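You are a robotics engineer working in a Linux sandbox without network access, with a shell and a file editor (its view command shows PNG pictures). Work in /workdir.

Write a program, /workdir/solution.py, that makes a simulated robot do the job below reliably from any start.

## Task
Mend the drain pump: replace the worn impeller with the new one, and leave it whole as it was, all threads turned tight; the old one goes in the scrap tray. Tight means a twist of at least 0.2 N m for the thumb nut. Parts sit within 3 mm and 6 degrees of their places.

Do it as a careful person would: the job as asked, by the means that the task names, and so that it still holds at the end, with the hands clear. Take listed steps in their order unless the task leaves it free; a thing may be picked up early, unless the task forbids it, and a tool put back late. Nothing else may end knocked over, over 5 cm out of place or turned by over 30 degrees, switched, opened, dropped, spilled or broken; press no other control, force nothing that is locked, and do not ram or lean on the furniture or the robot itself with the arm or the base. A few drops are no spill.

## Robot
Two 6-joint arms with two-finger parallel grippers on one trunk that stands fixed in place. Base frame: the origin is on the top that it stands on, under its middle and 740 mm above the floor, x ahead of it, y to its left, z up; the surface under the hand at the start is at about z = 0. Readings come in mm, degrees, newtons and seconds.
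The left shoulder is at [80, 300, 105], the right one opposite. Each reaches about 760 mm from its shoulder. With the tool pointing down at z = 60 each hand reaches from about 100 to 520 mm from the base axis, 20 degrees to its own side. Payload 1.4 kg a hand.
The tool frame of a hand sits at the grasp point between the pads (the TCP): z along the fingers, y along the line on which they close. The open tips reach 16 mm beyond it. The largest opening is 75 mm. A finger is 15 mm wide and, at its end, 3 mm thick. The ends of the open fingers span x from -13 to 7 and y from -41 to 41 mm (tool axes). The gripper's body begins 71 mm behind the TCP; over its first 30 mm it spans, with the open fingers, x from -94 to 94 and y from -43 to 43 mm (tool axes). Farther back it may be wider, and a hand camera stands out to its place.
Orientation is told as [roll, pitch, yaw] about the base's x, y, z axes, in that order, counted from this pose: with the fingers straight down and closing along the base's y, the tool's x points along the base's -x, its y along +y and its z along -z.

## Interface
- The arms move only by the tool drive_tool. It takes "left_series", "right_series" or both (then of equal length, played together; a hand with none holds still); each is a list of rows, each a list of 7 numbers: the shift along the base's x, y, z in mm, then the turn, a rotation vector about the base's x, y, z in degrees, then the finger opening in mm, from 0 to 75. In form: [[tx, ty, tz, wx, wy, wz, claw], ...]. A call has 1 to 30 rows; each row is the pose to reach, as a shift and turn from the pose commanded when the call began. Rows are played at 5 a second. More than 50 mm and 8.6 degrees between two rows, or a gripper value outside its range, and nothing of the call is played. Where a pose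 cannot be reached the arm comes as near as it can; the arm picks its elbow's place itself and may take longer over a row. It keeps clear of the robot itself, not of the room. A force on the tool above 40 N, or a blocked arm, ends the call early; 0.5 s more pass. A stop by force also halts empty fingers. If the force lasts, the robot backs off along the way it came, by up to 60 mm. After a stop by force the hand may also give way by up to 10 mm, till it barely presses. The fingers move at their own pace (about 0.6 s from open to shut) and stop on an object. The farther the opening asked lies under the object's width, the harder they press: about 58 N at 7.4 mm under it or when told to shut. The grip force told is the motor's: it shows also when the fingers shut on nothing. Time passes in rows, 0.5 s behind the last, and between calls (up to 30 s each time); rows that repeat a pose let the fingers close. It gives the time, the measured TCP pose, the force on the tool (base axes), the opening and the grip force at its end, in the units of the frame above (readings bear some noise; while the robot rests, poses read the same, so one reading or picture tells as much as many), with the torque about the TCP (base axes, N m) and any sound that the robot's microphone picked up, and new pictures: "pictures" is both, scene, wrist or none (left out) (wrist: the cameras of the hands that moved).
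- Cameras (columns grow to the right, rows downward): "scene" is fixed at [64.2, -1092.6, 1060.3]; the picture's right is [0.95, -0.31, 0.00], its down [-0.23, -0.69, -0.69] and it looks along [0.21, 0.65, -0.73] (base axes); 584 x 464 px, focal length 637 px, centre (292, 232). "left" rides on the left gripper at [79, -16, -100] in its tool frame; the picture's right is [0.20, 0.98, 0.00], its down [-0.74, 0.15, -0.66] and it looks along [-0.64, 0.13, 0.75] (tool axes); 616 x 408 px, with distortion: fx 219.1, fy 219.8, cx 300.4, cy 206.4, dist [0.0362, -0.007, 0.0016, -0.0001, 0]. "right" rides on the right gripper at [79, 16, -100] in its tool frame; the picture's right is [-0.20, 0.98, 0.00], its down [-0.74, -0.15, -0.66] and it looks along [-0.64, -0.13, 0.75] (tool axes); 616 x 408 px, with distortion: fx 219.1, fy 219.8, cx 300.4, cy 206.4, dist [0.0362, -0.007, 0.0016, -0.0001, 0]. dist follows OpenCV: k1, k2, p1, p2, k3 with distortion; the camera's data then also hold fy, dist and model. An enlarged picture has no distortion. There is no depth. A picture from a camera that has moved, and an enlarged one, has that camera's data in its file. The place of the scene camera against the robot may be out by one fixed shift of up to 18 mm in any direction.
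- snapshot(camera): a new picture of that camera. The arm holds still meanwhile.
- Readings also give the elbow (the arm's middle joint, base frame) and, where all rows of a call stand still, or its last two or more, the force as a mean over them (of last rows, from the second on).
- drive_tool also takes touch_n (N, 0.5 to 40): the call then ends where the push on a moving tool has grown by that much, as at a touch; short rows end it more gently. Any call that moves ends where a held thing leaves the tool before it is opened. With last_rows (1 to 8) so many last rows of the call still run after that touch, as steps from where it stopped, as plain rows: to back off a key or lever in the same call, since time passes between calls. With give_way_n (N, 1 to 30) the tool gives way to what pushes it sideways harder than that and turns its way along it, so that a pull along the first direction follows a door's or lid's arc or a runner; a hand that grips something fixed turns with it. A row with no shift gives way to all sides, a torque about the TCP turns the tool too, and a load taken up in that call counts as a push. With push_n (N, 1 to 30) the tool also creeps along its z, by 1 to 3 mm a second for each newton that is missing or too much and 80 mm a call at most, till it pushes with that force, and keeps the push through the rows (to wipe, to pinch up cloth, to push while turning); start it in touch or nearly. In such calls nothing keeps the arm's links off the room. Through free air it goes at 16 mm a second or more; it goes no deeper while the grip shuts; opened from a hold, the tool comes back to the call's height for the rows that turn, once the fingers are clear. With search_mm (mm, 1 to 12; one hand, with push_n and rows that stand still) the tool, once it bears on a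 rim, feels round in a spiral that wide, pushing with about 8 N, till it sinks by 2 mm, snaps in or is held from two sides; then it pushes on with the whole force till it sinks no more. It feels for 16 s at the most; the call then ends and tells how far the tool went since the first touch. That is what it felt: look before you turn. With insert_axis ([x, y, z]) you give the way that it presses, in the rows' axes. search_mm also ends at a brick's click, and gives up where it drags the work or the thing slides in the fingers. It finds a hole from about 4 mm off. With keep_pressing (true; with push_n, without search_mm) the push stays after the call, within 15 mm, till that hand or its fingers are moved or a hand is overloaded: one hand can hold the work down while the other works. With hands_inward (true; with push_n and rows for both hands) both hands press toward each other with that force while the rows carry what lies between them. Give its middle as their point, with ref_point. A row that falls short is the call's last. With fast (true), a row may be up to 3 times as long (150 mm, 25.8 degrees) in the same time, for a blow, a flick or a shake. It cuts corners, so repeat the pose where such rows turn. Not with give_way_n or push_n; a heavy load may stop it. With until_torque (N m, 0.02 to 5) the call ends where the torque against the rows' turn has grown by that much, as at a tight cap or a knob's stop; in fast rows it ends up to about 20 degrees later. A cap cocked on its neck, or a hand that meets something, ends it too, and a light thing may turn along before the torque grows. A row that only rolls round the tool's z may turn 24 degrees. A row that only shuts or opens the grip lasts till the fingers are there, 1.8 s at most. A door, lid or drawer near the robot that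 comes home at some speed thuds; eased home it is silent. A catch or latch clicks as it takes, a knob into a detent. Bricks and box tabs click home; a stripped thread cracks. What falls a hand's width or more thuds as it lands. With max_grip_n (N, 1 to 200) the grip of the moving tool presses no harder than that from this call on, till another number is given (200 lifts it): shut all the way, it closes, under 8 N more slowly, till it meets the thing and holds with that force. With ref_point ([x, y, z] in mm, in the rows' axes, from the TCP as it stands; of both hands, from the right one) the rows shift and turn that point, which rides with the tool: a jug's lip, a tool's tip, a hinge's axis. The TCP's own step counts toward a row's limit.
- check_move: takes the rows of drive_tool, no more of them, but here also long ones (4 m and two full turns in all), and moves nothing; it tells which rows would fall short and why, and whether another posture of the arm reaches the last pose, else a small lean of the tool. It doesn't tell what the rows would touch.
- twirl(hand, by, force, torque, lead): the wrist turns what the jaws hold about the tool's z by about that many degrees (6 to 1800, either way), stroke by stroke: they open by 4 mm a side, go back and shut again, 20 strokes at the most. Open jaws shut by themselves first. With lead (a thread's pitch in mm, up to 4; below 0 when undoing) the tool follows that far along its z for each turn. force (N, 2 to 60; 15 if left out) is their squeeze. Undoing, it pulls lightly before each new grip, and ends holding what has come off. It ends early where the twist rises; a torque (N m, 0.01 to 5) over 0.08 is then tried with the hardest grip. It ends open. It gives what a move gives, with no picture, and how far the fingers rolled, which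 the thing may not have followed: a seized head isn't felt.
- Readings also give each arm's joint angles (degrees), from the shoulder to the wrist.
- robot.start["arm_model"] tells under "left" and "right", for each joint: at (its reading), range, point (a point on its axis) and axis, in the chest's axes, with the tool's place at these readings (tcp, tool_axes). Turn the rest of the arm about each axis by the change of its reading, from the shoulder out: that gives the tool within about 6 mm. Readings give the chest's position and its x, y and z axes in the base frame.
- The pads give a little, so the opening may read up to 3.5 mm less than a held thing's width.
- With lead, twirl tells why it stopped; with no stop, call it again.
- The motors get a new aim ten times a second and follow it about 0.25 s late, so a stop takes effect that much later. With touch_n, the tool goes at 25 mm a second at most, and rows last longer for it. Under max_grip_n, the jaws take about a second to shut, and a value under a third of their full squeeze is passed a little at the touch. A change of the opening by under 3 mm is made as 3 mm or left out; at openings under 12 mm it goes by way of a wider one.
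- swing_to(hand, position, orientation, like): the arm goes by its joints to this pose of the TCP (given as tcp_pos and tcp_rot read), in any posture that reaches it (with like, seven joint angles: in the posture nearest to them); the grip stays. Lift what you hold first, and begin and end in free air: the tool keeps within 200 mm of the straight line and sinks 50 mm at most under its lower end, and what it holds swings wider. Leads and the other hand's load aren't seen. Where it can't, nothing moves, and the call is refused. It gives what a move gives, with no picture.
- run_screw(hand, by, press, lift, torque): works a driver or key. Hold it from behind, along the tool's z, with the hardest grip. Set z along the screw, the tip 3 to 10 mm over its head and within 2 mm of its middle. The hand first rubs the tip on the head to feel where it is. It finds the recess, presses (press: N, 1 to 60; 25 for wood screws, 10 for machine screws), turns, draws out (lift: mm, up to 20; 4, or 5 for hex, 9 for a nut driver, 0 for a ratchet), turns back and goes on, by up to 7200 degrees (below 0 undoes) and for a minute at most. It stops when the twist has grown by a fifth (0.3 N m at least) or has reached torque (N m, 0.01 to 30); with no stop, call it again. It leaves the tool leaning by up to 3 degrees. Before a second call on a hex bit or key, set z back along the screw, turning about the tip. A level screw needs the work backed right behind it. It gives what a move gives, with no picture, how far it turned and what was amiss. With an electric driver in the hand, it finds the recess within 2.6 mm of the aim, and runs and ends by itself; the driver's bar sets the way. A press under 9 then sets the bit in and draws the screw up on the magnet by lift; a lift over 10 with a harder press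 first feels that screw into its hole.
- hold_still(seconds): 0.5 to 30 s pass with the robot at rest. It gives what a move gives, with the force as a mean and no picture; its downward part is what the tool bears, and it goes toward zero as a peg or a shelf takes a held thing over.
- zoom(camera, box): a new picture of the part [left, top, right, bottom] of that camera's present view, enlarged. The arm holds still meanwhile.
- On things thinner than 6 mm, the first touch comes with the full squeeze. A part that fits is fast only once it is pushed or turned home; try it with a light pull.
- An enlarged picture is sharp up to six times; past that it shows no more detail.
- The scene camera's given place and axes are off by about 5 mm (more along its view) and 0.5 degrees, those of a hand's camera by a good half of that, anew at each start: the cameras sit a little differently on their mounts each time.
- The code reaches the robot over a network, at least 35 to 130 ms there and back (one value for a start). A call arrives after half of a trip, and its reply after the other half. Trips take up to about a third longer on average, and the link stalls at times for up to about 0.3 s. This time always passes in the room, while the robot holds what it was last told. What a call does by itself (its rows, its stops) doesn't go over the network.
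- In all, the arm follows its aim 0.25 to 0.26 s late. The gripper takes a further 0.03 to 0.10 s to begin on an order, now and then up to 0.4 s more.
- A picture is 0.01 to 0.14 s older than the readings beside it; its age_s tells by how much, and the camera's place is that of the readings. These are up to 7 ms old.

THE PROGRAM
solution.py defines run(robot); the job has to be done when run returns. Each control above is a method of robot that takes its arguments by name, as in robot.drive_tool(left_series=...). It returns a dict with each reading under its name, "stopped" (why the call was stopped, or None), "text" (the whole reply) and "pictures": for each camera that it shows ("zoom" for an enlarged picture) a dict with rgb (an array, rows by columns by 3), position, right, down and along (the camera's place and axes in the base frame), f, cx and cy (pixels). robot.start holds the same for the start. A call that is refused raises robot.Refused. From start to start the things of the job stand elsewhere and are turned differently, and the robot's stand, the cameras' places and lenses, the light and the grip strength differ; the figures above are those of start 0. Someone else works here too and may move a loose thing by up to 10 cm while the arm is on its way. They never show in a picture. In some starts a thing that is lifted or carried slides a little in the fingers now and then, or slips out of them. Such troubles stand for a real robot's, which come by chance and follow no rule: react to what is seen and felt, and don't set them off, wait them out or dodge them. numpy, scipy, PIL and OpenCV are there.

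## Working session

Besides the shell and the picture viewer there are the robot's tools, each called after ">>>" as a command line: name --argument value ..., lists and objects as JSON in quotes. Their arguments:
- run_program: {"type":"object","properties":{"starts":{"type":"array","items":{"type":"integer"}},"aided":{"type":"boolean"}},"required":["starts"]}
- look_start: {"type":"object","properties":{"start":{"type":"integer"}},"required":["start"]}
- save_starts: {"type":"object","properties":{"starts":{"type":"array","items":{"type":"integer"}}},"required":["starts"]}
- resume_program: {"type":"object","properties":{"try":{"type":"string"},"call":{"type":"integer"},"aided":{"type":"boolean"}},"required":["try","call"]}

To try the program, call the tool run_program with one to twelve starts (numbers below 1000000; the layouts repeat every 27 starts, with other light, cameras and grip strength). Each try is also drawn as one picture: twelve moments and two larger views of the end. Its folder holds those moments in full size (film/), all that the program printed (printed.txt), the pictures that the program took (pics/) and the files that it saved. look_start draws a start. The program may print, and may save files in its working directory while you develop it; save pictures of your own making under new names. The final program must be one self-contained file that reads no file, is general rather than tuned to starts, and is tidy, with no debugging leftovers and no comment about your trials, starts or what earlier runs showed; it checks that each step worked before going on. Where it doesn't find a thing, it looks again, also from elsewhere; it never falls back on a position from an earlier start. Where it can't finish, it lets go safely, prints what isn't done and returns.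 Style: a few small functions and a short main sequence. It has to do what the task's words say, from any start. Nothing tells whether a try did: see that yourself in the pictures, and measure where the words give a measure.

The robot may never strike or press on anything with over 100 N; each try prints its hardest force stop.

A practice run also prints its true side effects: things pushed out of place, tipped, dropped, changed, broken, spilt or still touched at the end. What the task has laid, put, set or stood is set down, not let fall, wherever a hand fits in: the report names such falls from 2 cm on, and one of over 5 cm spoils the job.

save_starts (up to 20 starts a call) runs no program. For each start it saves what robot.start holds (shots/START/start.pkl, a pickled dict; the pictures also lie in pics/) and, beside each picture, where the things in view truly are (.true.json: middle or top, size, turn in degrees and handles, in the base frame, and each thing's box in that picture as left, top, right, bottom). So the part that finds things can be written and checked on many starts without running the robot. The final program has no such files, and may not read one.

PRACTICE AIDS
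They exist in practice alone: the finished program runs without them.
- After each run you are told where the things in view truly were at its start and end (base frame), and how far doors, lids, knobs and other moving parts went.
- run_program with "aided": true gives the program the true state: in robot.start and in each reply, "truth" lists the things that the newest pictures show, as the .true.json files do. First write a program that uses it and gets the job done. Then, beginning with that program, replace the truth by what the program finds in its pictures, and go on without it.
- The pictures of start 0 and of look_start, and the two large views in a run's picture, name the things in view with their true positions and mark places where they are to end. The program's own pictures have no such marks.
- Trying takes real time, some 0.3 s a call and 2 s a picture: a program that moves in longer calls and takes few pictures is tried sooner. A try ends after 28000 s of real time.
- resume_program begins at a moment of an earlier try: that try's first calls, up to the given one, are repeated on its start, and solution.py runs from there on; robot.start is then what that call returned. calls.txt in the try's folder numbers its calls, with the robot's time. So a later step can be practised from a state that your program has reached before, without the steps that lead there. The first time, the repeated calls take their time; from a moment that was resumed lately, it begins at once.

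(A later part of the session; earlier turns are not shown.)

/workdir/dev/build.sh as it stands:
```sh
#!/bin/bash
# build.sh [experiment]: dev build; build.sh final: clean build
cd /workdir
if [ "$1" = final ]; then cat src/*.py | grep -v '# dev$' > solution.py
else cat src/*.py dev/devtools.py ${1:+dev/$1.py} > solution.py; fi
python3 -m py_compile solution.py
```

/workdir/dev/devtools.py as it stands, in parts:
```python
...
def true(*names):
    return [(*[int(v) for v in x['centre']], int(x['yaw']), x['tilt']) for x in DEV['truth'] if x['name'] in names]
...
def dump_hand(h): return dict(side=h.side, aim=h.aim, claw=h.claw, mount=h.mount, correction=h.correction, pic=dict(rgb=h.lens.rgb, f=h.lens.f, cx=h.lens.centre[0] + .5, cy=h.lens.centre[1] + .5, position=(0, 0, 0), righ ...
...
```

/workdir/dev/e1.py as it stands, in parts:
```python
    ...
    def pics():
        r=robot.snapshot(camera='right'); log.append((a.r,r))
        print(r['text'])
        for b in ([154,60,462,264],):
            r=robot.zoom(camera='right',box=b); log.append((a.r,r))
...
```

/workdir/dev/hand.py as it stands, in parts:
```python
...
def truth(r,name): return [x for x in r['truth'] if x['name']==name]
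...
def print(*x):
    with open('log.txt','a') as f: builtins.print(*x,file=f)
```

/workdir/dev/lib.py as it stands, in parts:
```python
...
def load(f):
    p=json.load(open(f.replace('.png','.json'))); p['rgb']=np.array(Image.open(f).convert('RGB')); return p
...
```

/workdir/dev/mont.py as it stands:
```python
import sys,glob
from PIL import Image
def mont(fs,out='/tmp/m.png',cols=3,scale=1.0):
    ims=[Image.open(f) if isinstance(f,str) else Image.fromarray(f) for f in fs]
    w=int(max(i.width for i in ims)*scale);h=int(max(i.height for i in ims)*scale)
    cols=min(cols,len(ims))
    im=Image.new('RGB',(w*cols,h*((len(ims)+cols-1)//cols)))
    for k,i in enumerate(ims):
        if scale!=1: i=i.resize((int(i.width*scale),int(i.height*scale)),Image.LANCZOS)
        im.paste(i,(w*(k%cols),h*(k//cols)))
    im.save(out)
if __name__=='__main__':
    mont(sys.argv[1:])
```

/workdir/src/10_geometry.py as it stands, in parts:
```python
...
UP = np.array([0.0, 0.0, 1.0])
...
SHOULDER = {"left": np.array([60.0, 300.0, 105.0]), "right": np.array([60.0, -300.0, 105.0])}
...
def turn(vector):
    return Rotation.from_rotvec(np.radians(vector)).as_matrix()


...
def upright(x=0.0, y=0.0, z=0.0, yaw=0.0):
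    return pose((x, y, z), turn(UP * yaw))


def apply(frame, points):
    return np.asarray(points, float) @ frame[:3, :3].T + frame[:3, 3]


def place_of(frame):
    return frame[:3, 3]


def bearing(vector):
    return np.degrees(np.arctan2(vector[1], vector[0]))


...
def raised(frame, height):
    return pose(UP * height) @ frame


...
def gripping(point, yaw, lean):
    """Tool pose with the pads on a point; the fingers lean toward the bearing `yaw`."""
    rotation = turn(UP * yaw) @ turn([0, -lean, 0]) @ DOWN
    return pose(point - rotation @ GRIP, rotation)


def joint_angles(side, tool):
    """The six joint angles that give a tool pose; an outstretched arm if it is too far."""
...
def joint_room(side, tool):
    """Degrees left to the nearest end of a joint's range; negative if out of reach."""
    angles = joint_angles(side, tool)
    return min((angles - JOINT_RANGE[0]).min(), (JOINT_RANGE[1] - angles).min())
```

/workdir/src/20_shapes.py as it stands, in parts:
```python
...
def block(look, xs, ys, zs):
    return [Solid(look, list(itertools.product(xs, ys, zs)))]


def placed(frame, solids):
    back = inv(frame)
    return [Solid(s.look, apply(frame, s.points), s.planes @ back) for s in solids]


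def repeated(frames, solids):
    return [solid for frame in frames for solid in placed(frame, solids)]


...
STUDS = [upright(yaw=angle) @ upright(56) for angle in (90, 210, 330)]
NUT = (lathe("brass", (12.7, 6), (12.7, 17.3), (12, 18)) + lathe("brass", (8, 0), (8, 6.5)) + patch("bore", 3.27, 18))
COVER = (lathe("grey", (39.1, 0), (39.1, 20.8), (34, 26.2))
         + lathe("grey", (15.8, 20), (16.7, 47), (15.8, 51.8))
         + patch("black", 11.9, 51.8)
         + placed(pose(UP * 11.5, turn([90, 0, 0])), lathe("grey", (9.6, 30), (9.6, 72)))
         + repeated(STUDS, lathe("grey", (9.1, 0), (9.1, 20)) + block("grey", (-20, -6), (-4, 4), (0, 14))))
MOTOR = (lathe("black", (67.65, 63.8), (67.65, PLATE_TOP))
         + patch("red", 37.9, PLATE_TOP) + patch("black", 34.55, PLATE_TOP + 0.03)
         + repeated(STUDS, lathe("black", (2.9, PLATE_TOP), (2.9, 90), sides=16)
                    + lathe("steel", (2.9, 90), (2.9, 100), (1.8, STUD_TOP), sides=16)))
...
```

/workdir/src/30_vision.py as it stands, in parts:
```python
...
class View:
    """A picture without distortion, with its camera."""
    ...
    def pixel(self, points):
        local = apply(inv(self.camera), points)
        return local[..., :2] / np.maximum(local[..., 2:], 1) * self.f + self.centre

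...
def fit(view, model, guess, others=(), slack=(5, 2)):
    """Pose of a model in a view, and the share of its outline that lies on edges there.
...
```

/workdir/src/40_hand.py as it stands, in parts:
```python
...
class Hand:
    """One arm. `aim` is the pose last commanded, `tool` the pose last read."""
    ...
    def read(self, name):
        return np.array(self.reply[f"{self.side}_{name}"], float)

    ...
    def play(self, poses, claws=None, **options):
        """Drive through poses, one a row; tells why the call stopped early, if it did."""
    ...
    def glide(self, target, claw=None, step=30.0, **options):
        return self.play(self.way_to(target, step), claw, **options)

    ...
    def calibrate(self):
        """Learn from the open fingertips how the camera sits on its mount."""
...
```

```bash
cd /workdir; R=runs/022_start58; grep -v '^    \.' $R/log.txt | cut -c1-230
```

```text
an 2.5 lag 2.21 Tz 0.34 [2.4 2.3 0.4] [(215, -69, 51, -71, 0)] [(268, -51, 99, -80, 0)] []
an 5.0 lag 2.18 Tz 0.33 [3.1 1.4 0.3] [(215, -69, 51, -72, 0)] [(268, -52, 99, -81, 0)] []
an 7.5 lag 1.96 Tz 0.33 [2.6 2.5 0.6] [(215, -69, 51, -72, 0)] [(268, -52, 99, -81, 0)] []
an 10.0 lag 1.85 Tz 0.28 [2.6 0.1 1.3] [(215, -69, 51, -72, 0)] [(268, -52, 99, -81, 0)] []
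an 12.5 lag 1.63 Tz 0.23 [1.3 0.1 0.1] [(215, -69, 51, -72, 0)] [(268, -52, 99, -81, 0)] []
an 15.0 lag 1.4 Tz 0.19 [ 2.9  1.8 -0.8] [(215, -69, 51, -72, 0)] [(268, -52, 99, -82, 0)] []
an 17.5 lag 1.88 Tz 0.27 [2.9 2.  0.3] [(215, -69, 51, -72, 0)] [(268, -52, 99, -82, 0)] []
an 20.0 lag 2.78 Tz 0.43 [2.4 0.9 0.2] [(215, -69, 51, -72, 0)] [(268, -52, 99, -82, 0)] []
an 22.5 lag 3.17 Tz 0.5 [2.5 2.5 0.6] [(215, -70, 51, -72, 0)] [(268, -53, 99, -84, 0)] []
an 25.0 lag 3.07 Tz 0.49 [ 2.7  1.8 -0.5] [(214, -71, 51, -73, 0)] [(268, -54, 99, -86, 0)] []
an 27.5 lag 2.73 Tz 0.39 [ 2.  -0.6 -0.2] [(213, -73, 51, -75, 0)] [(267, -58, 99, -88, 0)] []
an 30.0 lag 2.75 Tz 0.4 [ 0.4 -0.9  0.2] [(212, -75, 51, -76, 0)] [(266, -61, 99, -90, 0)] []
an 32.5 lag 3.26 Tz 0.45 [ 2.9 -0.2  0.5] [(211, -75, 51, -77, 0)] [(265, -62, 99, -91, 0)] []
an 35.0 lag 2.97 Tz 0.49 [ 1.4 -0.8 -0.2] [(210, -77, 51, -78, 0)] [(264, -66, 100, -93, 0)] []
an 37.5 lag 3.29 Tz 0.47 [ 0.7 -3.5 -0.4] [(208, -78, 51, -79, 0)] [(263, -68, 99, -95, 0)] []
an 40.0 lag 3.47 Tz 0.51 [ 2.5 -1.5  0. ] [(208, -78, 51, -80, 0)] [(263, -68, 99, -95, 0)] []
an 42.5 lag 3.62 Tz 0.51 [ 0.5 -2.  -0.4] [(208, -78, 51, -80, 0)] [(263, -68, 100, -96, 0)] []
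an 45.0 lag 3.49 Tz 0.45 [ 1.1 -2.  -0.6] [(208, -78, 51, -80, 0)] [(263, -68, 100, -96, 0)] []
an 47.5 lag 3.27 Tz 0.48 [ 0.2 -2.1  0. ] [(208, -78, 51, -80, 0)] [(263, -68, 100, -96, 0)] []
an 50.0 lag 2.84 Tz 0.4 [ 0.4 -3.   0.4] [(208, -78, 51, -80, 0)] [(263, -68, 100, -97, 0)] []
an 52.5 lag 1.0 Tz 0.15 [ 0.3 -2.8 -0.1] [(208, -78, 51, -80, 0)] [(263, -68, 99, -97, 0)] []
an 55.0 lag 1.48 Tz 0.24 [ 1.3 -2.9  0.2] [(208, -78, 51, -80, 0)] [(263, -68, 99, -97, 0)] []
an 57.5 lag 1.75 Tz 0.23 [ 0.6 -3.8 -0.4] [(208, -78, 52, -80, 0)] [(263, -68, 100, -97, 0)] []
an 60.0 lag 2.14 Tz 0.35 [ 1.4 -3.6  0.3] [(208, -78, 52, -80, 1)] [(263, -68, 100, -97, 1)] []
clock: 461.6
left_tcp_pos: [397.0, 295.6, 113.6]
left_tcp_rot: [-0.5, 0.9, 0.1]
left_force: [-0.4, 0.0, 0.1]
left_mean force: [-0.15, 0.14, -0.14]
left_ft_torque: [0.03, -0.03, 0.02]
left_finger_gap: 75.0
left_gripper_force: 0.0
left_joint angles: [0.5, 25.3, 0.0, 76.4, 79.2, 89.5, 0.6]
left_elbow: [193.0, 298.9, 344.0]
right_tcp_pos: [266.7, -67.1, 112.9]
right_tcp_rot: [-2.8, -6.9, 71.8]
right_force: [1.4, -3.6, 0.3]
right_mean force: [0.26, -4.44, 0.01]
right_ft_torque: [0.11, 0.37, 0.35]
right_finger_gap: 24.3
right_gripper_force: 46.5
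right_joint angles: [51.3, 10.6, 0.0, 95.0, 66.9, 90.2, -20.3]
right_elbow: [103.0, -246.1, 365.0]
right joints allow a turn about the tool's z of: [140.0, -100.0]
chest position: [-0.1, -0.2, 105.1]
chest axes: [[1.0, 0.0, 0.0], [0.0, 1.0, 0.0], [0.0, 0.0, 1.0]]
```

```bash
cd /workdir
python3 - <<'EOF'
import sys; sys.path.insert(0,'dev')
from mont import mont
mont([f'shots/{s}/pics/000_scene.png' for s in (1,3,5,7,9,10,13,16,19,21,23,24,25,26,30,37)],cols=4,scale=.8)
EOF
```

```text
(no output)
```

View /tmp/m.png

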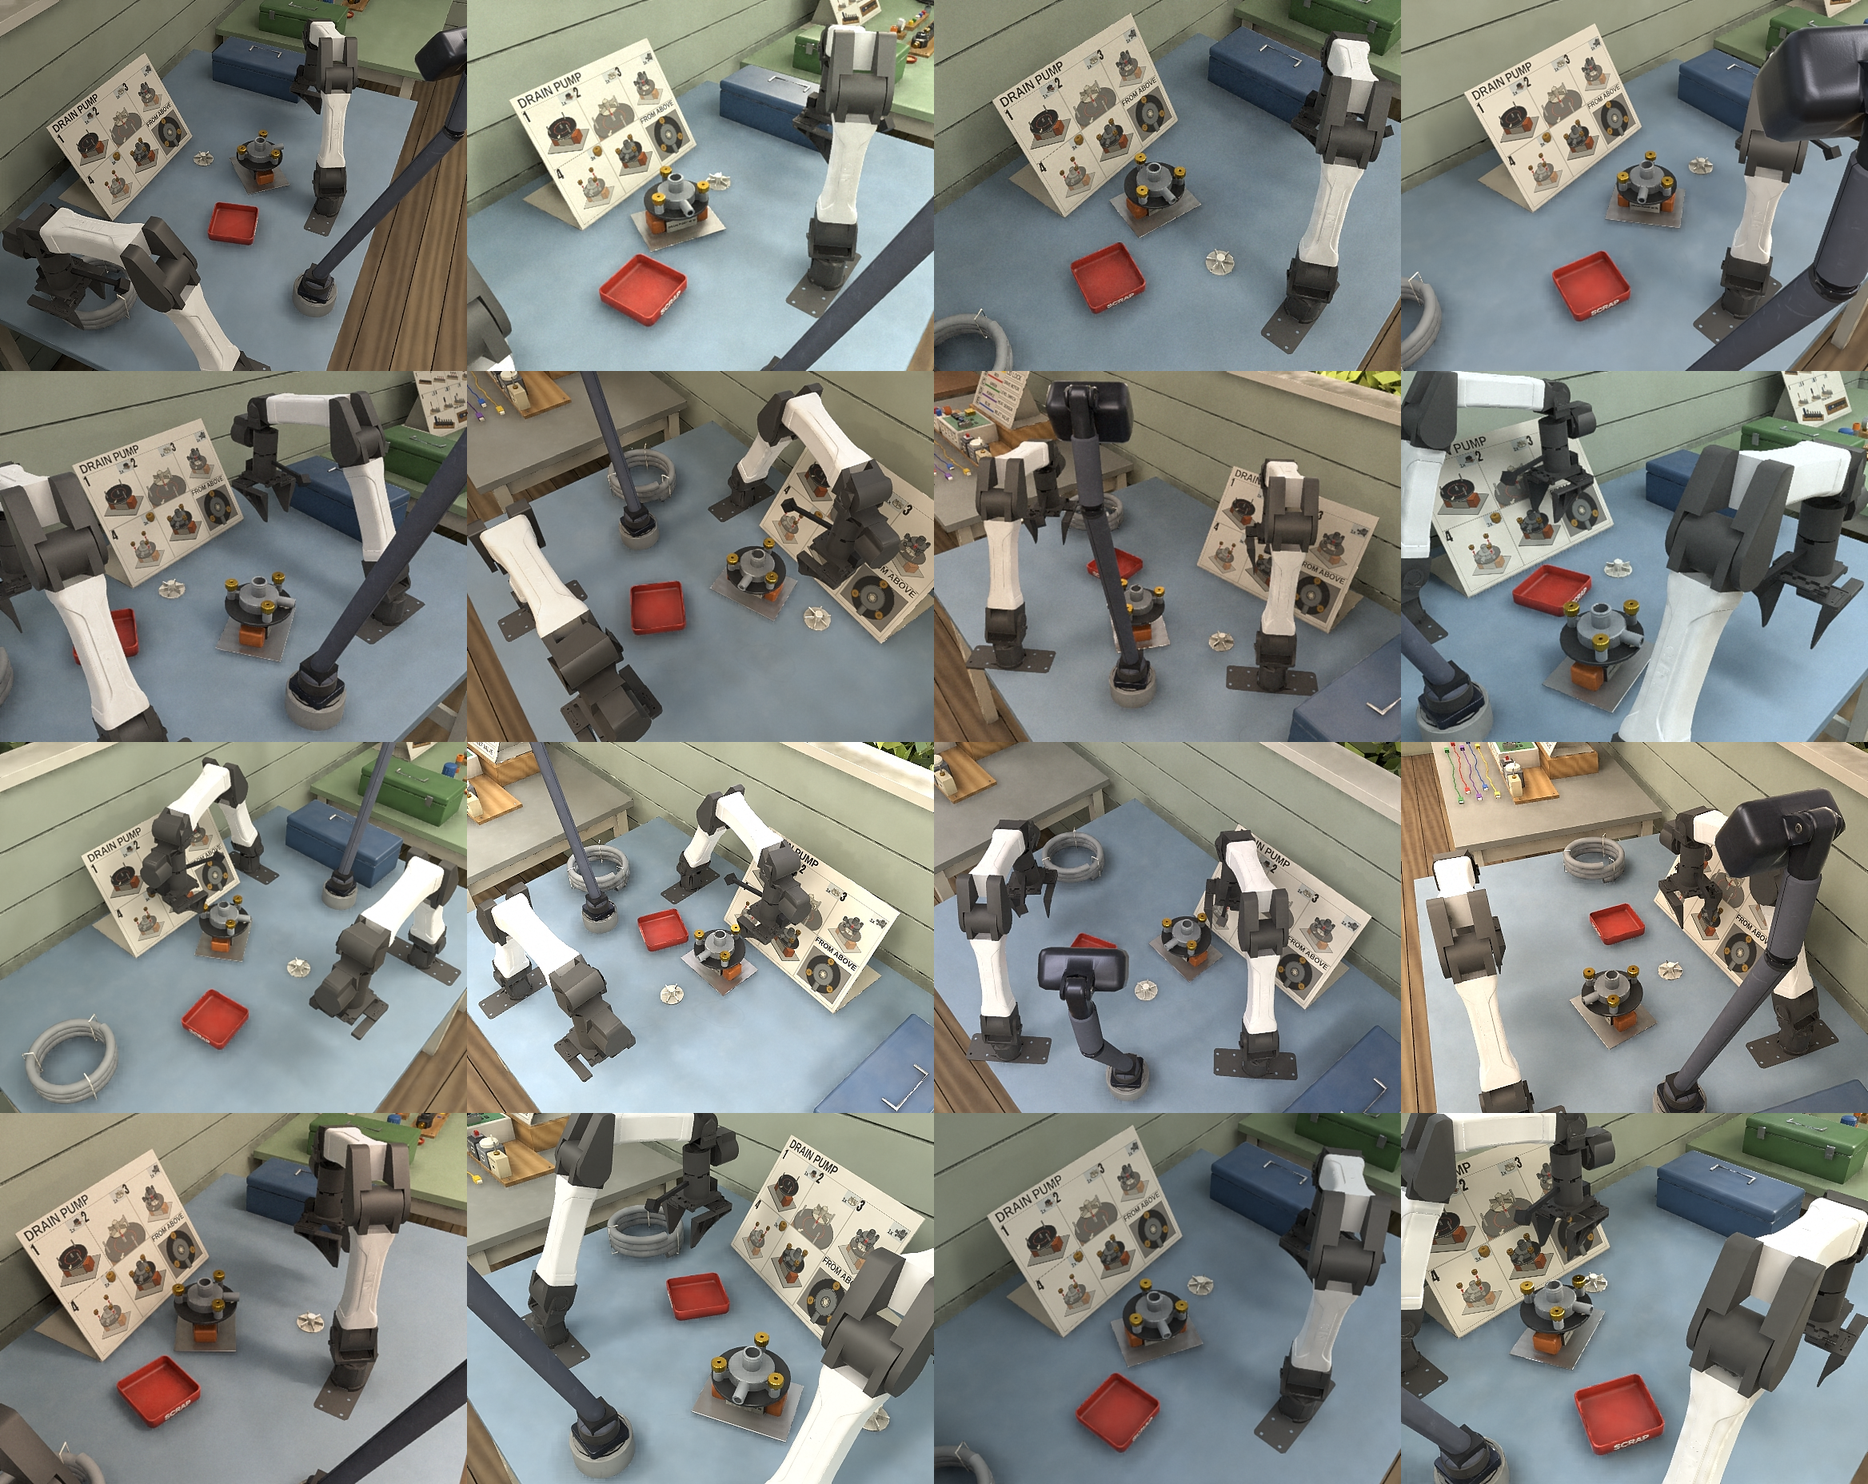

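```bash
cd /workdir; cat > /tmp/t.py <<'EOF'
exec(open('/workdir/dev/lib.py').read())
for r,z,lean in((215,215,15),(215,240,15),(200,230,12),(200,215,10),(230,240,20)):
    T=gripping(np.array([60+r,-300,z]),0,lean); print(r,z,lean,joint_angles('right',T),joint_room('right',T),apply(T,(79,16,-100)))
EOF
python3 /tmp/t.py; cat > dev/e16.py <<'EOF'
def run(robot):
    H=[Hand(robot,s) for s in('left','right')]; pics=[(k,v) for k,v in robot.start['pictures'].items()]; tools=[h.tool for h in H]; truth=list(robot.start['truth'])
    def home(h,az): return gripping(SHOULDER[h.side]*(1,1,0)+turn(UP*az)@(205,0,220),az,12)
    def snap(c):
        r=robot.snapshot(camera=c); pics.append((c,r['pictures'][c])); truth.extend(r.get('truth',[]))
    own=[bearing(place_of(h.tool)-SHOULDER[h.side]) for h in H]
    for h,az in zip(H,own):
        h.glide(raised(h.aim,25)); h.glide(home(h,az)); snap(h.side); h.calibrate()
    snap('scene')
    for h,az,mid in zip(H,own,(-38,38)):
        h.play([home(h,x) for x in np.linspace(az,mid,int(abs(mid-az)/8)+2)[1:]]); snap(h.side); h.calibrate()
    snap('scene')
    pickle.dump((pics,truth,[dump_hand(h) for h in H]),open('survey.pkl','wb'))
EOF
dev/build.sh e16
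```

```text
215 215 15 [  0.  -12.8  92.2  85.6  90.    0. ] -0.6356364272528054 [ 168.5 -284.   299.3]
215 240 15 [  0.  -10.2  83.8  91.4  90.    0. ] -6.42008488722351 [ 168.5 -284.   324.3]
200 230 12 [  0.  -11.6  87.2  92.4  90.    0. ] -7.366386625283013 [ 158.1 -284.   319.8]
200 215 10 [  0.  -11.3  90.8  90.6  90.    0. ] -5.551102269007217 [ 161.3 -284.   308.3]
230 240 20 [  0.  -12.   85.9  86.   90.    0. ] -1.0188382476562055 [ 176.6 -284.   314.7]
```

>>> run_program --starts '[1,5,9,10,13,14,19,21,23,25]' --aided true

```text
start 1: the program ran to its end; ended at 9 s after 16 calls; force stops 0; side effects: none; picture: runs/023_start1/film.png
truly, at the start (base frame, mm): drain pump motor middle [290.0, -362.0, 51.0], turned -47.0 degrees; new impeller middle [466.0, -344.0, 12.0], turned -158.0 degrees; pump cover middle [287.0, -365.0, 96.0], turned -47.0 degrees; thumb nut middle [330.0, -324.0, 99.0], turned -47.0 degrees; thumb nut middle [236.0, -346.0, 99.0], turned -47.0 degrees; thumb nut middle [303.0, -417.0, 99.0], turned -47.0 degrees; pump scrap top [266.0, -129.0, 4.0], turned -75.0 degrees; coiled drain hose middle [460.0, 210.0, 39.0], turned -90.0 degrees; tool case middle [470.0, -830.0, 58.0], turned -2.0 degrees
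truly, at the end (base frame, mm): drain pump motor middle [290.0, -362.0, 51.0], turned -47.0 degrees; new impeller middle [466.0, -344.0, 12.0], turned -158.0 degrees; pump cover middle [287.0, -365.0, 96.0], turned -47.0 degrees; thumb nut middle [330.0, -324.0, 99.0], turned -47.0 degrees; thumb nut middle [236.0, -346.0, 99.0], turned -47.0 degrees; thumb nut middle [303.0, -417.0, 99.0], turned -47.0 degrees; pump scrap top [266.0, -129.0, 4.0], turned -75.0 degrees; coiled drain hose middle [460.0, 210.0, 39.0], turned -90.0 degrees; scrap tray middle [266.0, -129.0, 14.0], turned -75.0 degrees

start 5: the program ran to its end; ended at 9 s after 16 calls; force stops 0; side effects: none; picture: runs/023_start5/film.png
truly, at the start (base frame, mm): drain pump motor middle [456.0, -314.0, 51.0], turned -106.0 degrees; new impeller middle [245.0, -280.0, 12.0], turned 28.0 degrees; pump cover middle [452.0, -314.0, 96.0], turned -106.0 degrees; thumb nut middle [510.0, -330.0, 99.0], turned -106.0 degrees; thumb nut middle [442.0, -260.0, 99.0], turned -106.0 degrees; thumb nut middle [416.0, -354.0, 99.0], turned -105.0 degrees; pump scrap top [395.0, -99.0, 4.0], turned -111.0 degrees; coiled drain hose middle [460.0, 210.0, 39.0], turned -90.0 degrees; tool case middle [470.0, -830.0, 58.0], turned -2.0 degrees; scrap tray middle [395.0, -99.0, 14.0], turned -111.0 degrees
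truly, at the end (base frame, mm): drain pump motor middle [456.0, -314.0, 51.0], turned -106.0 degrees; new impeller middle [245.0, -280.0, 12.0], turned 28.0 degrees; pump cover middle [452.0, -314.0, 96.0], turned -106.0 degrees; thumb nut middle [510.0, -330.0, 99.0], turned -106.0 degrees; thumb nut middle [442.0, -260.0, 99.0], turned -106.0 degrees; thumb nut middle [416.0, -354.0, 99.0], turned -105.0 degrees; pump scrap top [395.0, -99.0, 4.0], turned -111.0 degrees; coiled drain hose middle [460.0, 210.0, 39.0], turned -90.0 degrees

start 9: the program ran to its end; ended at 9 s after 16 calls; force stops 0; side effects: none; picture: runs/023_start9/film.png
truly, at the start (base frame, mm): drain pump motor middle [210.0, -64.0, 51.0], turned -57.0 degrees; new impeller middle [433.0, -3.0, 12.0], turned -50.0 degrees; pump cover middle [207.0, -66.0, 96.0], turned -57.0 degrees; thumb nut middle [256.0, -33.0, 99.0], turned -57.0 degrees; thumb nut middle [159.0, -39.0, 99.0], turned -57.0 degrees; thumb nut middle [213.0, -120.0, 99.0], turned -57.0 degrees; pump scrap top [379.0, 191.0, 4.0], turned -116.0 degrees; scrap tray middle [379.0, 191.0, 14.0], turned -116.0 degrees; coiled drain hose middle [410.0, 460.0, 39.0], turned -90.0 degrees; leaflet middle [630.0, -126.0, 133.0], turned -79.0 degrees; tool case middle [420.0, -580.0, 58.0], turned -2.0 degrees
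truly, at the end (base frame, mm): drain pump motor middle [210.0, -64.0, 51.0], turned -57.0 degrees; new impeller middle [433.0, -3.0, 12.0], turned -50.0 degrees; pump cover middle [207.0, -66.0, 96.0], turned -57.0 degrees; thumb nut middle [256.0, -33.0, 99.0], turned -57.0 degrees; thumb nut middle [159.0, -39.0, 99.0], turned -57.0 degrees; thumb nut middle [213.0, -120.0, 99.0], turned -57.0 degrees; pump scrap top [379.0, 191.0, 4.0], turned -116.0 degrees; scrap tray middle [379.0, 191.0, 14.0], turned -116.0 degrees; coiled drain hose middle [410.0, 460.0, 39.0], turned -90.0 degrees; tool case middle [420.0, -580.0, 58.0], turned -2.0 degrees; leaflet middle [630.0, -126.0, 133.0], turned -79.0 degrees

start 10: the program ran to its end; ended at 7 s after 16 calls; force stops 0; side effects: none; picture: runs/023_start10/film.png
truly, at the start (base frame, mm): drain pump motor middle [302.0, 135.0, 51.0], turned 21.0 degrees; new impeller middle [458.0, 190.0, 12.0], turned 178.0 degrees; pump cover middle [304.0, 132.0, 96.0], turned 21.0 degrees; thumb nut middle [282.0, 187.0, 99.0], turned 21.0 degrees; thumb nut middle [267.0, 91.0, 99.0], turned 21.0 degrees; thumb nut middle [358.0, 127.0, 99.0], turned 21.0 degrees; pump scrap top [224.0, -88.0, 4.0], turned -29.0 degrees; leaflet middle [379.0, 359.0, 133.0], turned -2.0 degrees; scrap tray middle [224.0, -88.0, 14.0], turned -29.0 degrees
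truly, at the end (base frame, mm): drain pump motor middle [302.0, 135.0, 51.0], turned 21.0 degrees; new impeller middle [458.0, 190.0, 12.0], turned 178.0 degrees; pump cover middle [304.0, 132.0, 96.0], turned 21.0 degrees; thumb nut middle [282.0, 187.0, 99.0], turned 21.0 degrees; thumb nut middle [267.0, 91.0, 99.0], turned 21.0 degrees; thumb nut middle [358.0, 127.0, 99.0], turned 21.0 degrees; pump scrap top [224.0, -88.0, 4.0], turned -29.0 degrees; leaflet middle [379.0, 359.0, 133.0], turned -2.0 degrees; scrap tray middle [224.0, -88.0, 14.0], turned -29.0 degrees

start 13: the program ran to its end; ended at 8 s after 16 calls; force stops 0; side effects: none; picture: runs/023_start13/film.png
truly, at the start (base frame, mm): drain pump motor middle [202.0, 23.0, 51.0], turned -162.0 degrees; new impeller middle [167.0, -186.0, 12.0], turned 140.0 degrees; pump cover middle [201.0, 26.0, 96.0], turned -162.0 degrees; thumb nut middle [220.0, -30.0, 99.0], turned -162.0 degrees; thumb nut middle [239.0, 65.0, 99.0], turned -162.0 degrees; thumb nut middle [147.0, 34.0, 99.0], turned -162.0 degrees; pump scrap top [425.0, 126.0, 4.0], turned -120.0 degrees; leaflet middle [425.0, -332.0, 133.0], turned -126.0 degrees; scrap tray middle [425.0, 126.0, 14.0], turned -120.0 degrees; coiled drain hose middle [686.0, 247.0, 39.0], turned -135.0 degrees; tool case middle [-42.0, -495.0, 58.0], turned -47.0 degrees
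truly, at the end (base frame, mm): drain pump motor middle [202.0, 23.0, 51.0], turned -162.0 degrees; new impeller middle [167.0, -186.0, 12.0], turned 140.0 degrees; pump cover middle [201.0, 26.0, 96.0], turned -162.0 degrees; thumb nut middle [220.0, -30.0, 99.0], turned -162.0 degrees; thumb nut middle [239.0, 65.0, 99.0], turned -162.0 degrees; thumb nut middle [147.0, 34.0, 99.0], turned -162.0 degrees; pump scrap top [425.0, 126.0, 4.0], turned -120.0 degrees; leaflet middle [425.0, -332.0, 133.0], turned -126.0 degrees; scrap tray middle [425.0, 126.0, 14.0], turned -120.0 degrees; tool case middle [-42.0, -495.0, 58.0], turned -47.0 degrees

start 14: the program ran to its end; ended at 9 s after 16 calls; force stops 0; side effects: none; picture: runs/023_start14/film.png
truly, at the start (base frame, mm): drain pump motor middle [368.0, -318.0, 51.0], turned -118.0 degrees; new impeller middle [419.0, -577.0, 12.0], turned 163.0 degrees; pump cover middle [365.0, -317.0, 96.0], turned -118.0 degrees; thumb nut middle [418.0, -344.0, 99.0], turned -118.0 degrees; thumb nut middle [366.0, -262.0, 99.0], turned -118.0 degrees; thumb nut middle [321.0, -348.0, 99.0], turned -118.0 degrees; pump scrap top [307.0, -112.0, 4.0], turned -121.0 degrees; coiled drain hose middle [460.0, 210.0, 39.0], turned -90.0 degrees; tool case middle [470.0, -830.0, 58.0], turned -2.0 degrees; scrap tray middle [307.0, -112.0, 14.0], turned -121.0 degrees
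truly, at the end (base frame, mm): drain pump motor middle [368.0, -318.0, 51.0], turned -118.0 degrees; new impeller middle [419.0, -577.0, 12.0], turned 163.0 degrees; pump cover middle [365.0, -317.0, 96.0], turned -118.0 degrees; thumb nut middle [418.0, -344.0, 99.0], turned -118.0 degrees; thumb nut middle [366.0, -262.0, 99.0], turned -118.0 degrees; thumb nut middle [321.0, -348.0, 99.0], turned -118.0 degrees; pump scrap top [307.0, -112.0, 4.0], turned -121.0 degrees; coiled drain hose middle [460.0, 210.0, 39.0], turned -90.0 degrees

start 19: the program crashed; ended at 7 s after 13 calls; force stops 0; side effects: none; picture: runs/023_start19/film.png
truly, at the start (base frame, mm): drain pump motor middle [345.0, -144.0, 51.0], turned -149.0 degrees; new impeller middle [300.0, 79.0, 12.0], turned 113.0 degrees; pump cover middle [343.0, -141.0, 96.0], turned -149.0 degrees; thumb nut middle [374.0, -192.0, 99.0], turned -149.0 degrees; thumb nut middle [372.0, -95.0, 99.0], turned -149.0 degrees; thumb nut middle [289.0, -145.0, 99.0], turned -149.0 degrees; worn impeller middle [345.0, -144.0, 82.0], turned -149.0 degrees; pump scrap top [567.0, 34.0, 4.0], turned 97.0 degrees; leaflet middle [352.0, -363.0, 133.0], turned -179.0 degrees; scrap tray middle [567.0, 34.0, 14.0], turned 97.0 degrees
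truly, at the end (base frame, mm): drain pump motor middle [345.0, -144.0, 51.0], turned -149.0 degrees; new impeller middle [300.0, 79.0, 12.0], turned 113.0 degrees; pump cover middle [343.0, -141.0, 96.0], turned -149.0 degrees; thumb nut middle [374.0, -192.0, 99.0], turned -149.0 degrees; thumb nut middle [372.0, -95.0, 99.0], turned -149.0 degrees; thumb nut middle [289.0, -145.0, 99.0], turned -149.0 degrees; pump scrap top [567.0, 34.0, 4.0], turned 97.0 degrees; leaflet middle [352.0, -363.0, 133.0], turned -179.0 degrees; scrap tray middle [567.0, 34.0, 14.0], turned 97.0 degrees
Traceback (most recent call last):
  File "solution.py", line 483, in run
    h.play([home(h,x) for x in np.linspace(az,mid,int(abs(mid-az)/8)+2)[1:]]); snap(h.side); h.calibrate()
    ~~~~~~^^^^^^^^^^^^^^^^^^^^^^^^^^^^^^^^^^^^^^^^^^^^^^^^^^^^^^^^^^^^^^^^^^^
  File "solution.py", line 389, in play
    self.reply = self.robot.drive_tool(**{f"{self.side}_series": rows}, **options)
                 ~~~~~~~~~~~~~~~~~~~~~^^^^^^^^^^^^^^^^^^^^^^^^^^^^^^^^^^^^^^^^^^^^
Refused: row 1 steps farther than a row can; nothing moved

start 21: the program ran to its end; ended at 8 s after 16 calls; force stops 0; side effects: none; picture: runs/023_start21/film.png
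truly, at the start (base frame, mm): drain pump motor middle [353.0, 137.0, 51.0], turned -2.0 degrees; new impeller middle [342.0, -22.0, 12.0], turned -67.0 degrees; pump cover middle [353.0, 133.0, 96.0], turned -2.0 degrees; thumb nut middle [355.0, 193.0, 99.0], turned -2.0 degrees; thumb nut middle [304.0, 110.0, 99.0], turned -2.0 degrees; thumb nut middle [401.0, 107.0, 99.0], turned -2.0 degrees; pump scrap top [160.0, 101.0, 4.0], turned -23.0 degrees; leaflet middle [458.0, 343.0, 133.0], turned -4.0 degrees; scrap tray middle [160.0, 101.0, 14.0], turned -23.0 degrees
truly, at the end (base frame, mm): drain pump motor middle [353.0, 137.0, 51.0], turned -2.0 degrees; new impeller middle [342.0, -22.0, 12.0], turned -67.0 degrees; pump cover middle [353.0, 133.0, 96.0], turned -2.0 degrees; thumb nut middle [355.0, 193.0, 99.0], turned -2.0 degrees; thumb nut middle [304.0, 110.0, 99.0], turned -2.0 degrees; thumb nut middle [401.0, 107.0, 99.0], turned -2.0 degrees; pump scrap top [160.0, 101.0, 4.0], turned -23.0 degrees; leaflet middle [458.0, 343.0, 133.0], turned -4.0 degrees; scrap tray middle [160.0, 101.0, 14.0], turned -23.0 degrees

start 23: the program crashed; ended at 6 s after 13 calls; force stops 0; side effects: none; picture: runs/023_start23/film.png
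truly, at the start (base frame, mm): drain pump motor middle [382.0, -119.0, 51.0], turned -135.0 degrees; new impeller middle [245.0, -20.0, 12.0], turned 56.0 degrees; pump cover middle [380.0, -116.0, 96.0], turned -135.0 degrees; thumb nut middle [422.0, -158.0, 99.0], turned -135.0 degrees; thumb nut middle [397.0, -64.0, 99.0], turned -135.0 degrees; thumb nut middle [328.0, -133.0, 99.0], turned -135.0 degrees; leaflet middle [431.0, -352.0, 133.0], turned -135.0 degrees; scrap tray middle [330.0, 144.0, 14.0], turned -109.0 degrees; coiled drain hose middle [686.0, 247.0, 39.0], turned -135.0 degrees
truly, at the end (base frame, mm): drain pump motor middle [382.0, -119.0, 51.0], turned -135.0 degrees; new impeller middle [245.0, -20.0, 12.0], turned 56.0 degrees; pump cover middle [380.0, -116.0, 96.0], turned -135.0 degrees; thumb nut middle [422.0, -158.0, 99.0], turned -135.0 degrees; thumb nut middle [397.0, -64.0, 99.0], turned -135.0 degrees; thumb nut middle [328.0, -133.0, 99.0], turned -135.0 degrees; pump scrap top [330.0, 144.0, 4.0], turned -109.0 degrees; leaflet middle [431.0, -352.0, 133.0], turned -135.0 degrees; scrap tray middle [330.0, 144.0, 14.0], turned -109.0 degrees; tool case middle [-42.0, -495.0, 58.0], turned -47.0 degrees
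Traceback (most recent call last):
  File "solution.py", line 483, in run
    h.play([home(h,x) for x in np.linspace(az,mid,int(abs(mid-az)/8)+2)[1:]]); snap(h.side); h.calibrate()
    ~~~~~~^^^^^^^^^^^^^^^^^^^^^^^^^^^^^^^^^^^^^^^^^^^^^^^^^^^^^^^^^^^^^^^^^^^
  File "solution.py", line 389, in play
    self.reply = self.robot.drive_tool(**{f"{self.side}_series": rows}, **options)
                 ~~~~~~~~~~~~~~~~~~~~~^^^^^^^^^^^^^^^^^^^^^^^^^^^^^^^^^^^^^^^^^^^^
Refused: row 1 steps farther than a row can; nothing moved

start 25: the program ran to its end; ended at 8 s after 16 calls; force stops 0; side effects: none; picture: runs/023_start25/film.png
truly, at the start (base frame, mm): drain pump motor middle [386.0, -292.0, 51.0], turned -60.0 degrees; new impeller middle [188.0, -411.0, 12.0], turned -53.0 degrees; pump cover middle [383.0, -294.0, 96.0], turned -60.0 degrees; thumb nut middle [435.0, -264.0, 99.0], turned -60.0 degrees; thumb nut middle [338.0, -264.0, 99.0], turned -60.0 degrees; thumb nut middle [386.0, -348.0, 99.0], turned -60.0 degrees; pump scrap top [361.0, -79.0, 4.0], turned -109.0 degrees; coiled drain hose middle [360.0, 210.0, 39.0], turned -90.0 degrees; tool case middle [370.0, -830.0, 58.0], turned -2.0 degrees; scrap tray middle [361.0, -79.0, 14.0], turned -109.0 degrees
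truly, at the end (base frame, mm): drain pump motor middle [386.0, -292.0, 51.0], turned -60.0 degrees; new impeller middle [188.0, -411.0, 12.0], turned -53.0 degrees; pump cover middle [383.0, -294.0, 96.0], turned -60.0 degrees; thumb nut middle [435.0, -264.0, 99.0], turned -60.0 degrees; thumb nut middle [338.0, -264.0, 99.0], turned -60.0 degrees; thumb nut middle [386.0, -348.0, 99.0], turned -60.0 degrees; pump scrap top [361.0, -79.0, 4.0], turned -109.0 degrees; coiled drain hose middle [360.0, 210.0, 39.0], turned -90.0 degrees; scrap tray middle [361.0, -79.0, 14.0], turned -109.0 degrees; tool case middle [370.0, -830.0, 58.0], turned -2.0 degrees
```

```bash
cd /workdir; grep -h calibrate runs/023_start*/log.txt | paste - - - - | sed 's/calibrate//g'; grep -l 'reach' runs/023_start*/log.txt; python3 - <<'EOF'
import sys,pickle; sys.path.insert(0,'dev')
from mont import mont
ims=[]
for s in (13,21,14):
    p=pickle.load(open(f'runs/023_start{s}/survey.pkl','rb'))[0]; ims+=[x['rgb'] for c,x in p[3:] if c!='scene']
mont(ims,cols=4,scale=.75)
EOF
```

```text
 left [-1.4 -1.7  1.8] 0.86	 right [ 1.3 -1.9  3.2] 0.81	 left [ 0.1  0.2 -0.2] 0.91	 right [ 0.  -0.3  0.2] 0.92
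 left [ 3.7 -4.2 -8.7] 0.95	 right [-4.8 -0.3  0.6] 0.94	 left [ 0.2  0.1 -0.1] 0.9	 right [ 0.4  0.1 -0.1] 0.93
 left [ 0.8 -0.3  1.6] 0.9	 right [0.5 0.2 2.6] 0.83	 left [-0.1  0.   0.1] 0.92	 right [-0.3 -0.1  0.6] 0.9
 left [-0.6  0.2  0.6] 0.78	 right [-1.9  0.7  2.2] 0.89	 left [-0.7 -0.2  0.5] 0.75	 right [-0.2 -0.4 -0. ] 0.9
 left [-2.  -0.6  3.9] 0.94	 right [3.5 1.7 2.1] 0.89	 left [-0.  -0.1  0.1] 0.97	 left [-0.8  1.6  0.2] 0.88
 right [0.2 0.9 1.4] 0.93	 left [ 0.4 -0.4  0. ] 0.88	 right [ 0.  -0.5 -0.1] 0.96	 left [0.5 0.2 3.1] 0.92
 right [1.8 3.4 2.3] 0.72	 left [-0.1  0.1  0.1] 0.97	 left [-0.4 -1.2  2.5] 0.92	 right [ 4.5 -0.5 -3.5] 0.92
 left [-0.2  0.3 -0.5] 0.97	 right [-0.1  0.1 -0.3] 0.94	 left [-2.1  1.8  3.8] 0.73	 right [ 1.5 -0.9  0.1] 0.91
 left [-1.9  1.6  3.8] 0.73	 right [0.3 0.3 0.5] 0.91	 left [ 1.3 -2.4 -6.1] 0.89	 right [ 0.5  1.  -0.8] 0.82
 left [-0.8  0.4 -0.6] 0.85	 right [-0.3 -0.3 -0.2] 0.84		
runs/023_start1/log.txt
runs/023_start10/log.txt
runs/023_start13/log.txt
runs/023_start14/log.txt
runs/023_start19/log.txt
runs/023_start21/log.txt
runs/023_start23/log.txt
runs/023_start25/log.txt
runs/023_start5/log.txt
runs/023_start9/log.txt
```

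View /tmp/m.png

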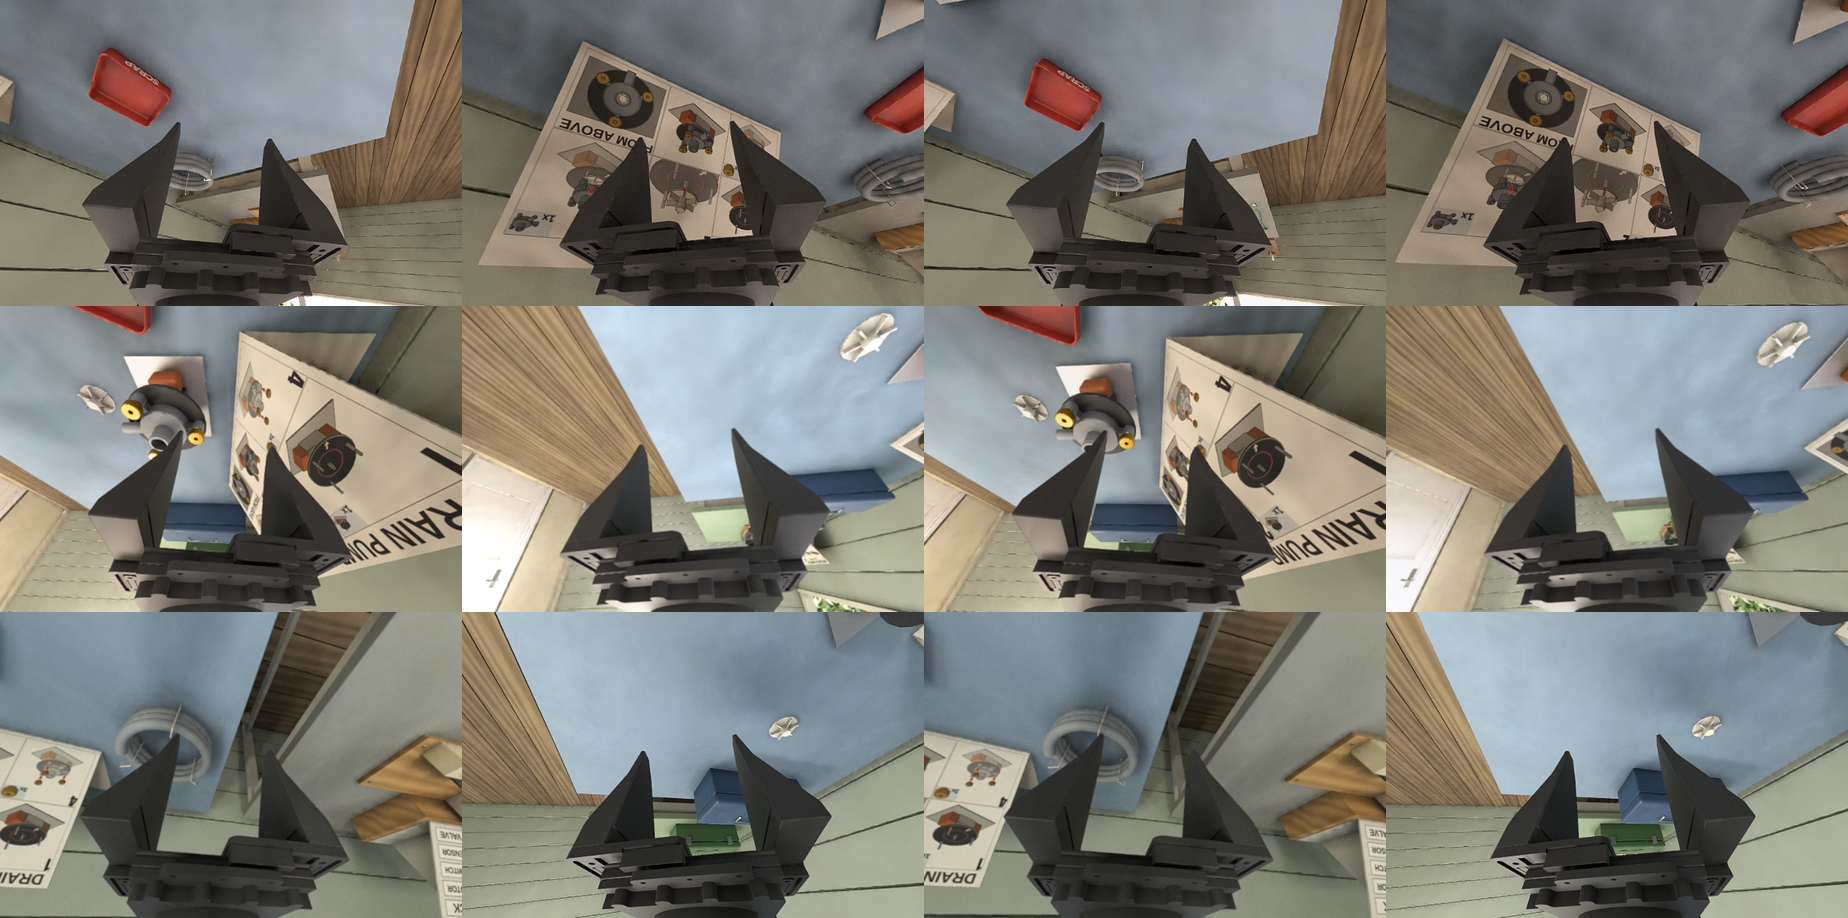

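```bash
cd /workdir
cat > /tmp/t.py <<'EOF'
exec(open('/workdir/dev/lib.py').read())
ims=[]
for s in (26,3,16,10):
    v=View(load(f'shots/{s}/pics/000_scene.png')); T={x['name']:x for x in json.load(open(f'shots/{s}/pics/000_scene.true.json'))['things']}
    t=T['drain pump motor']; P=upright(*t['centre'][:2],0,t['yaw'])
    m=MOTOR+placed(upright(z=70),COVER)+repeated([raised(S,90) for S in STUDS],NUT)
    P,q=fit(v,m,P,[],(20,1)); print(q)
    im=cv2.resize(v.rgb,None,fx=4,fy=4,interpolation=cv2.INTER_CUBIC)
    for sol in placed(P,block('steel',(-85,85),(-60,60),(0,4))+block('red',(-62,-30),(-20,20),(8,50))+block('red',(-30,30),(-32,32),(4,64))):
        h=cv2.convexHull(((v.pixel(sol.points)+.5)*4-.5).astype(np.int32)); cv2.polylines(im,[h],True,(0,255,0),1)
    u=(v.pixel(apply(P,UP*50))*4).astype(int); ims.append(im[max(u[1]-300,0):u[1]+300,u[0]-300:u[0]+300])
mont(ims,cols=4,scale=.75)
EOF
python3 /tmp/t.py
```

```text
0.8666666666666667
0.8571428571428571
0.8193548387096774
0.9320388349514563
```

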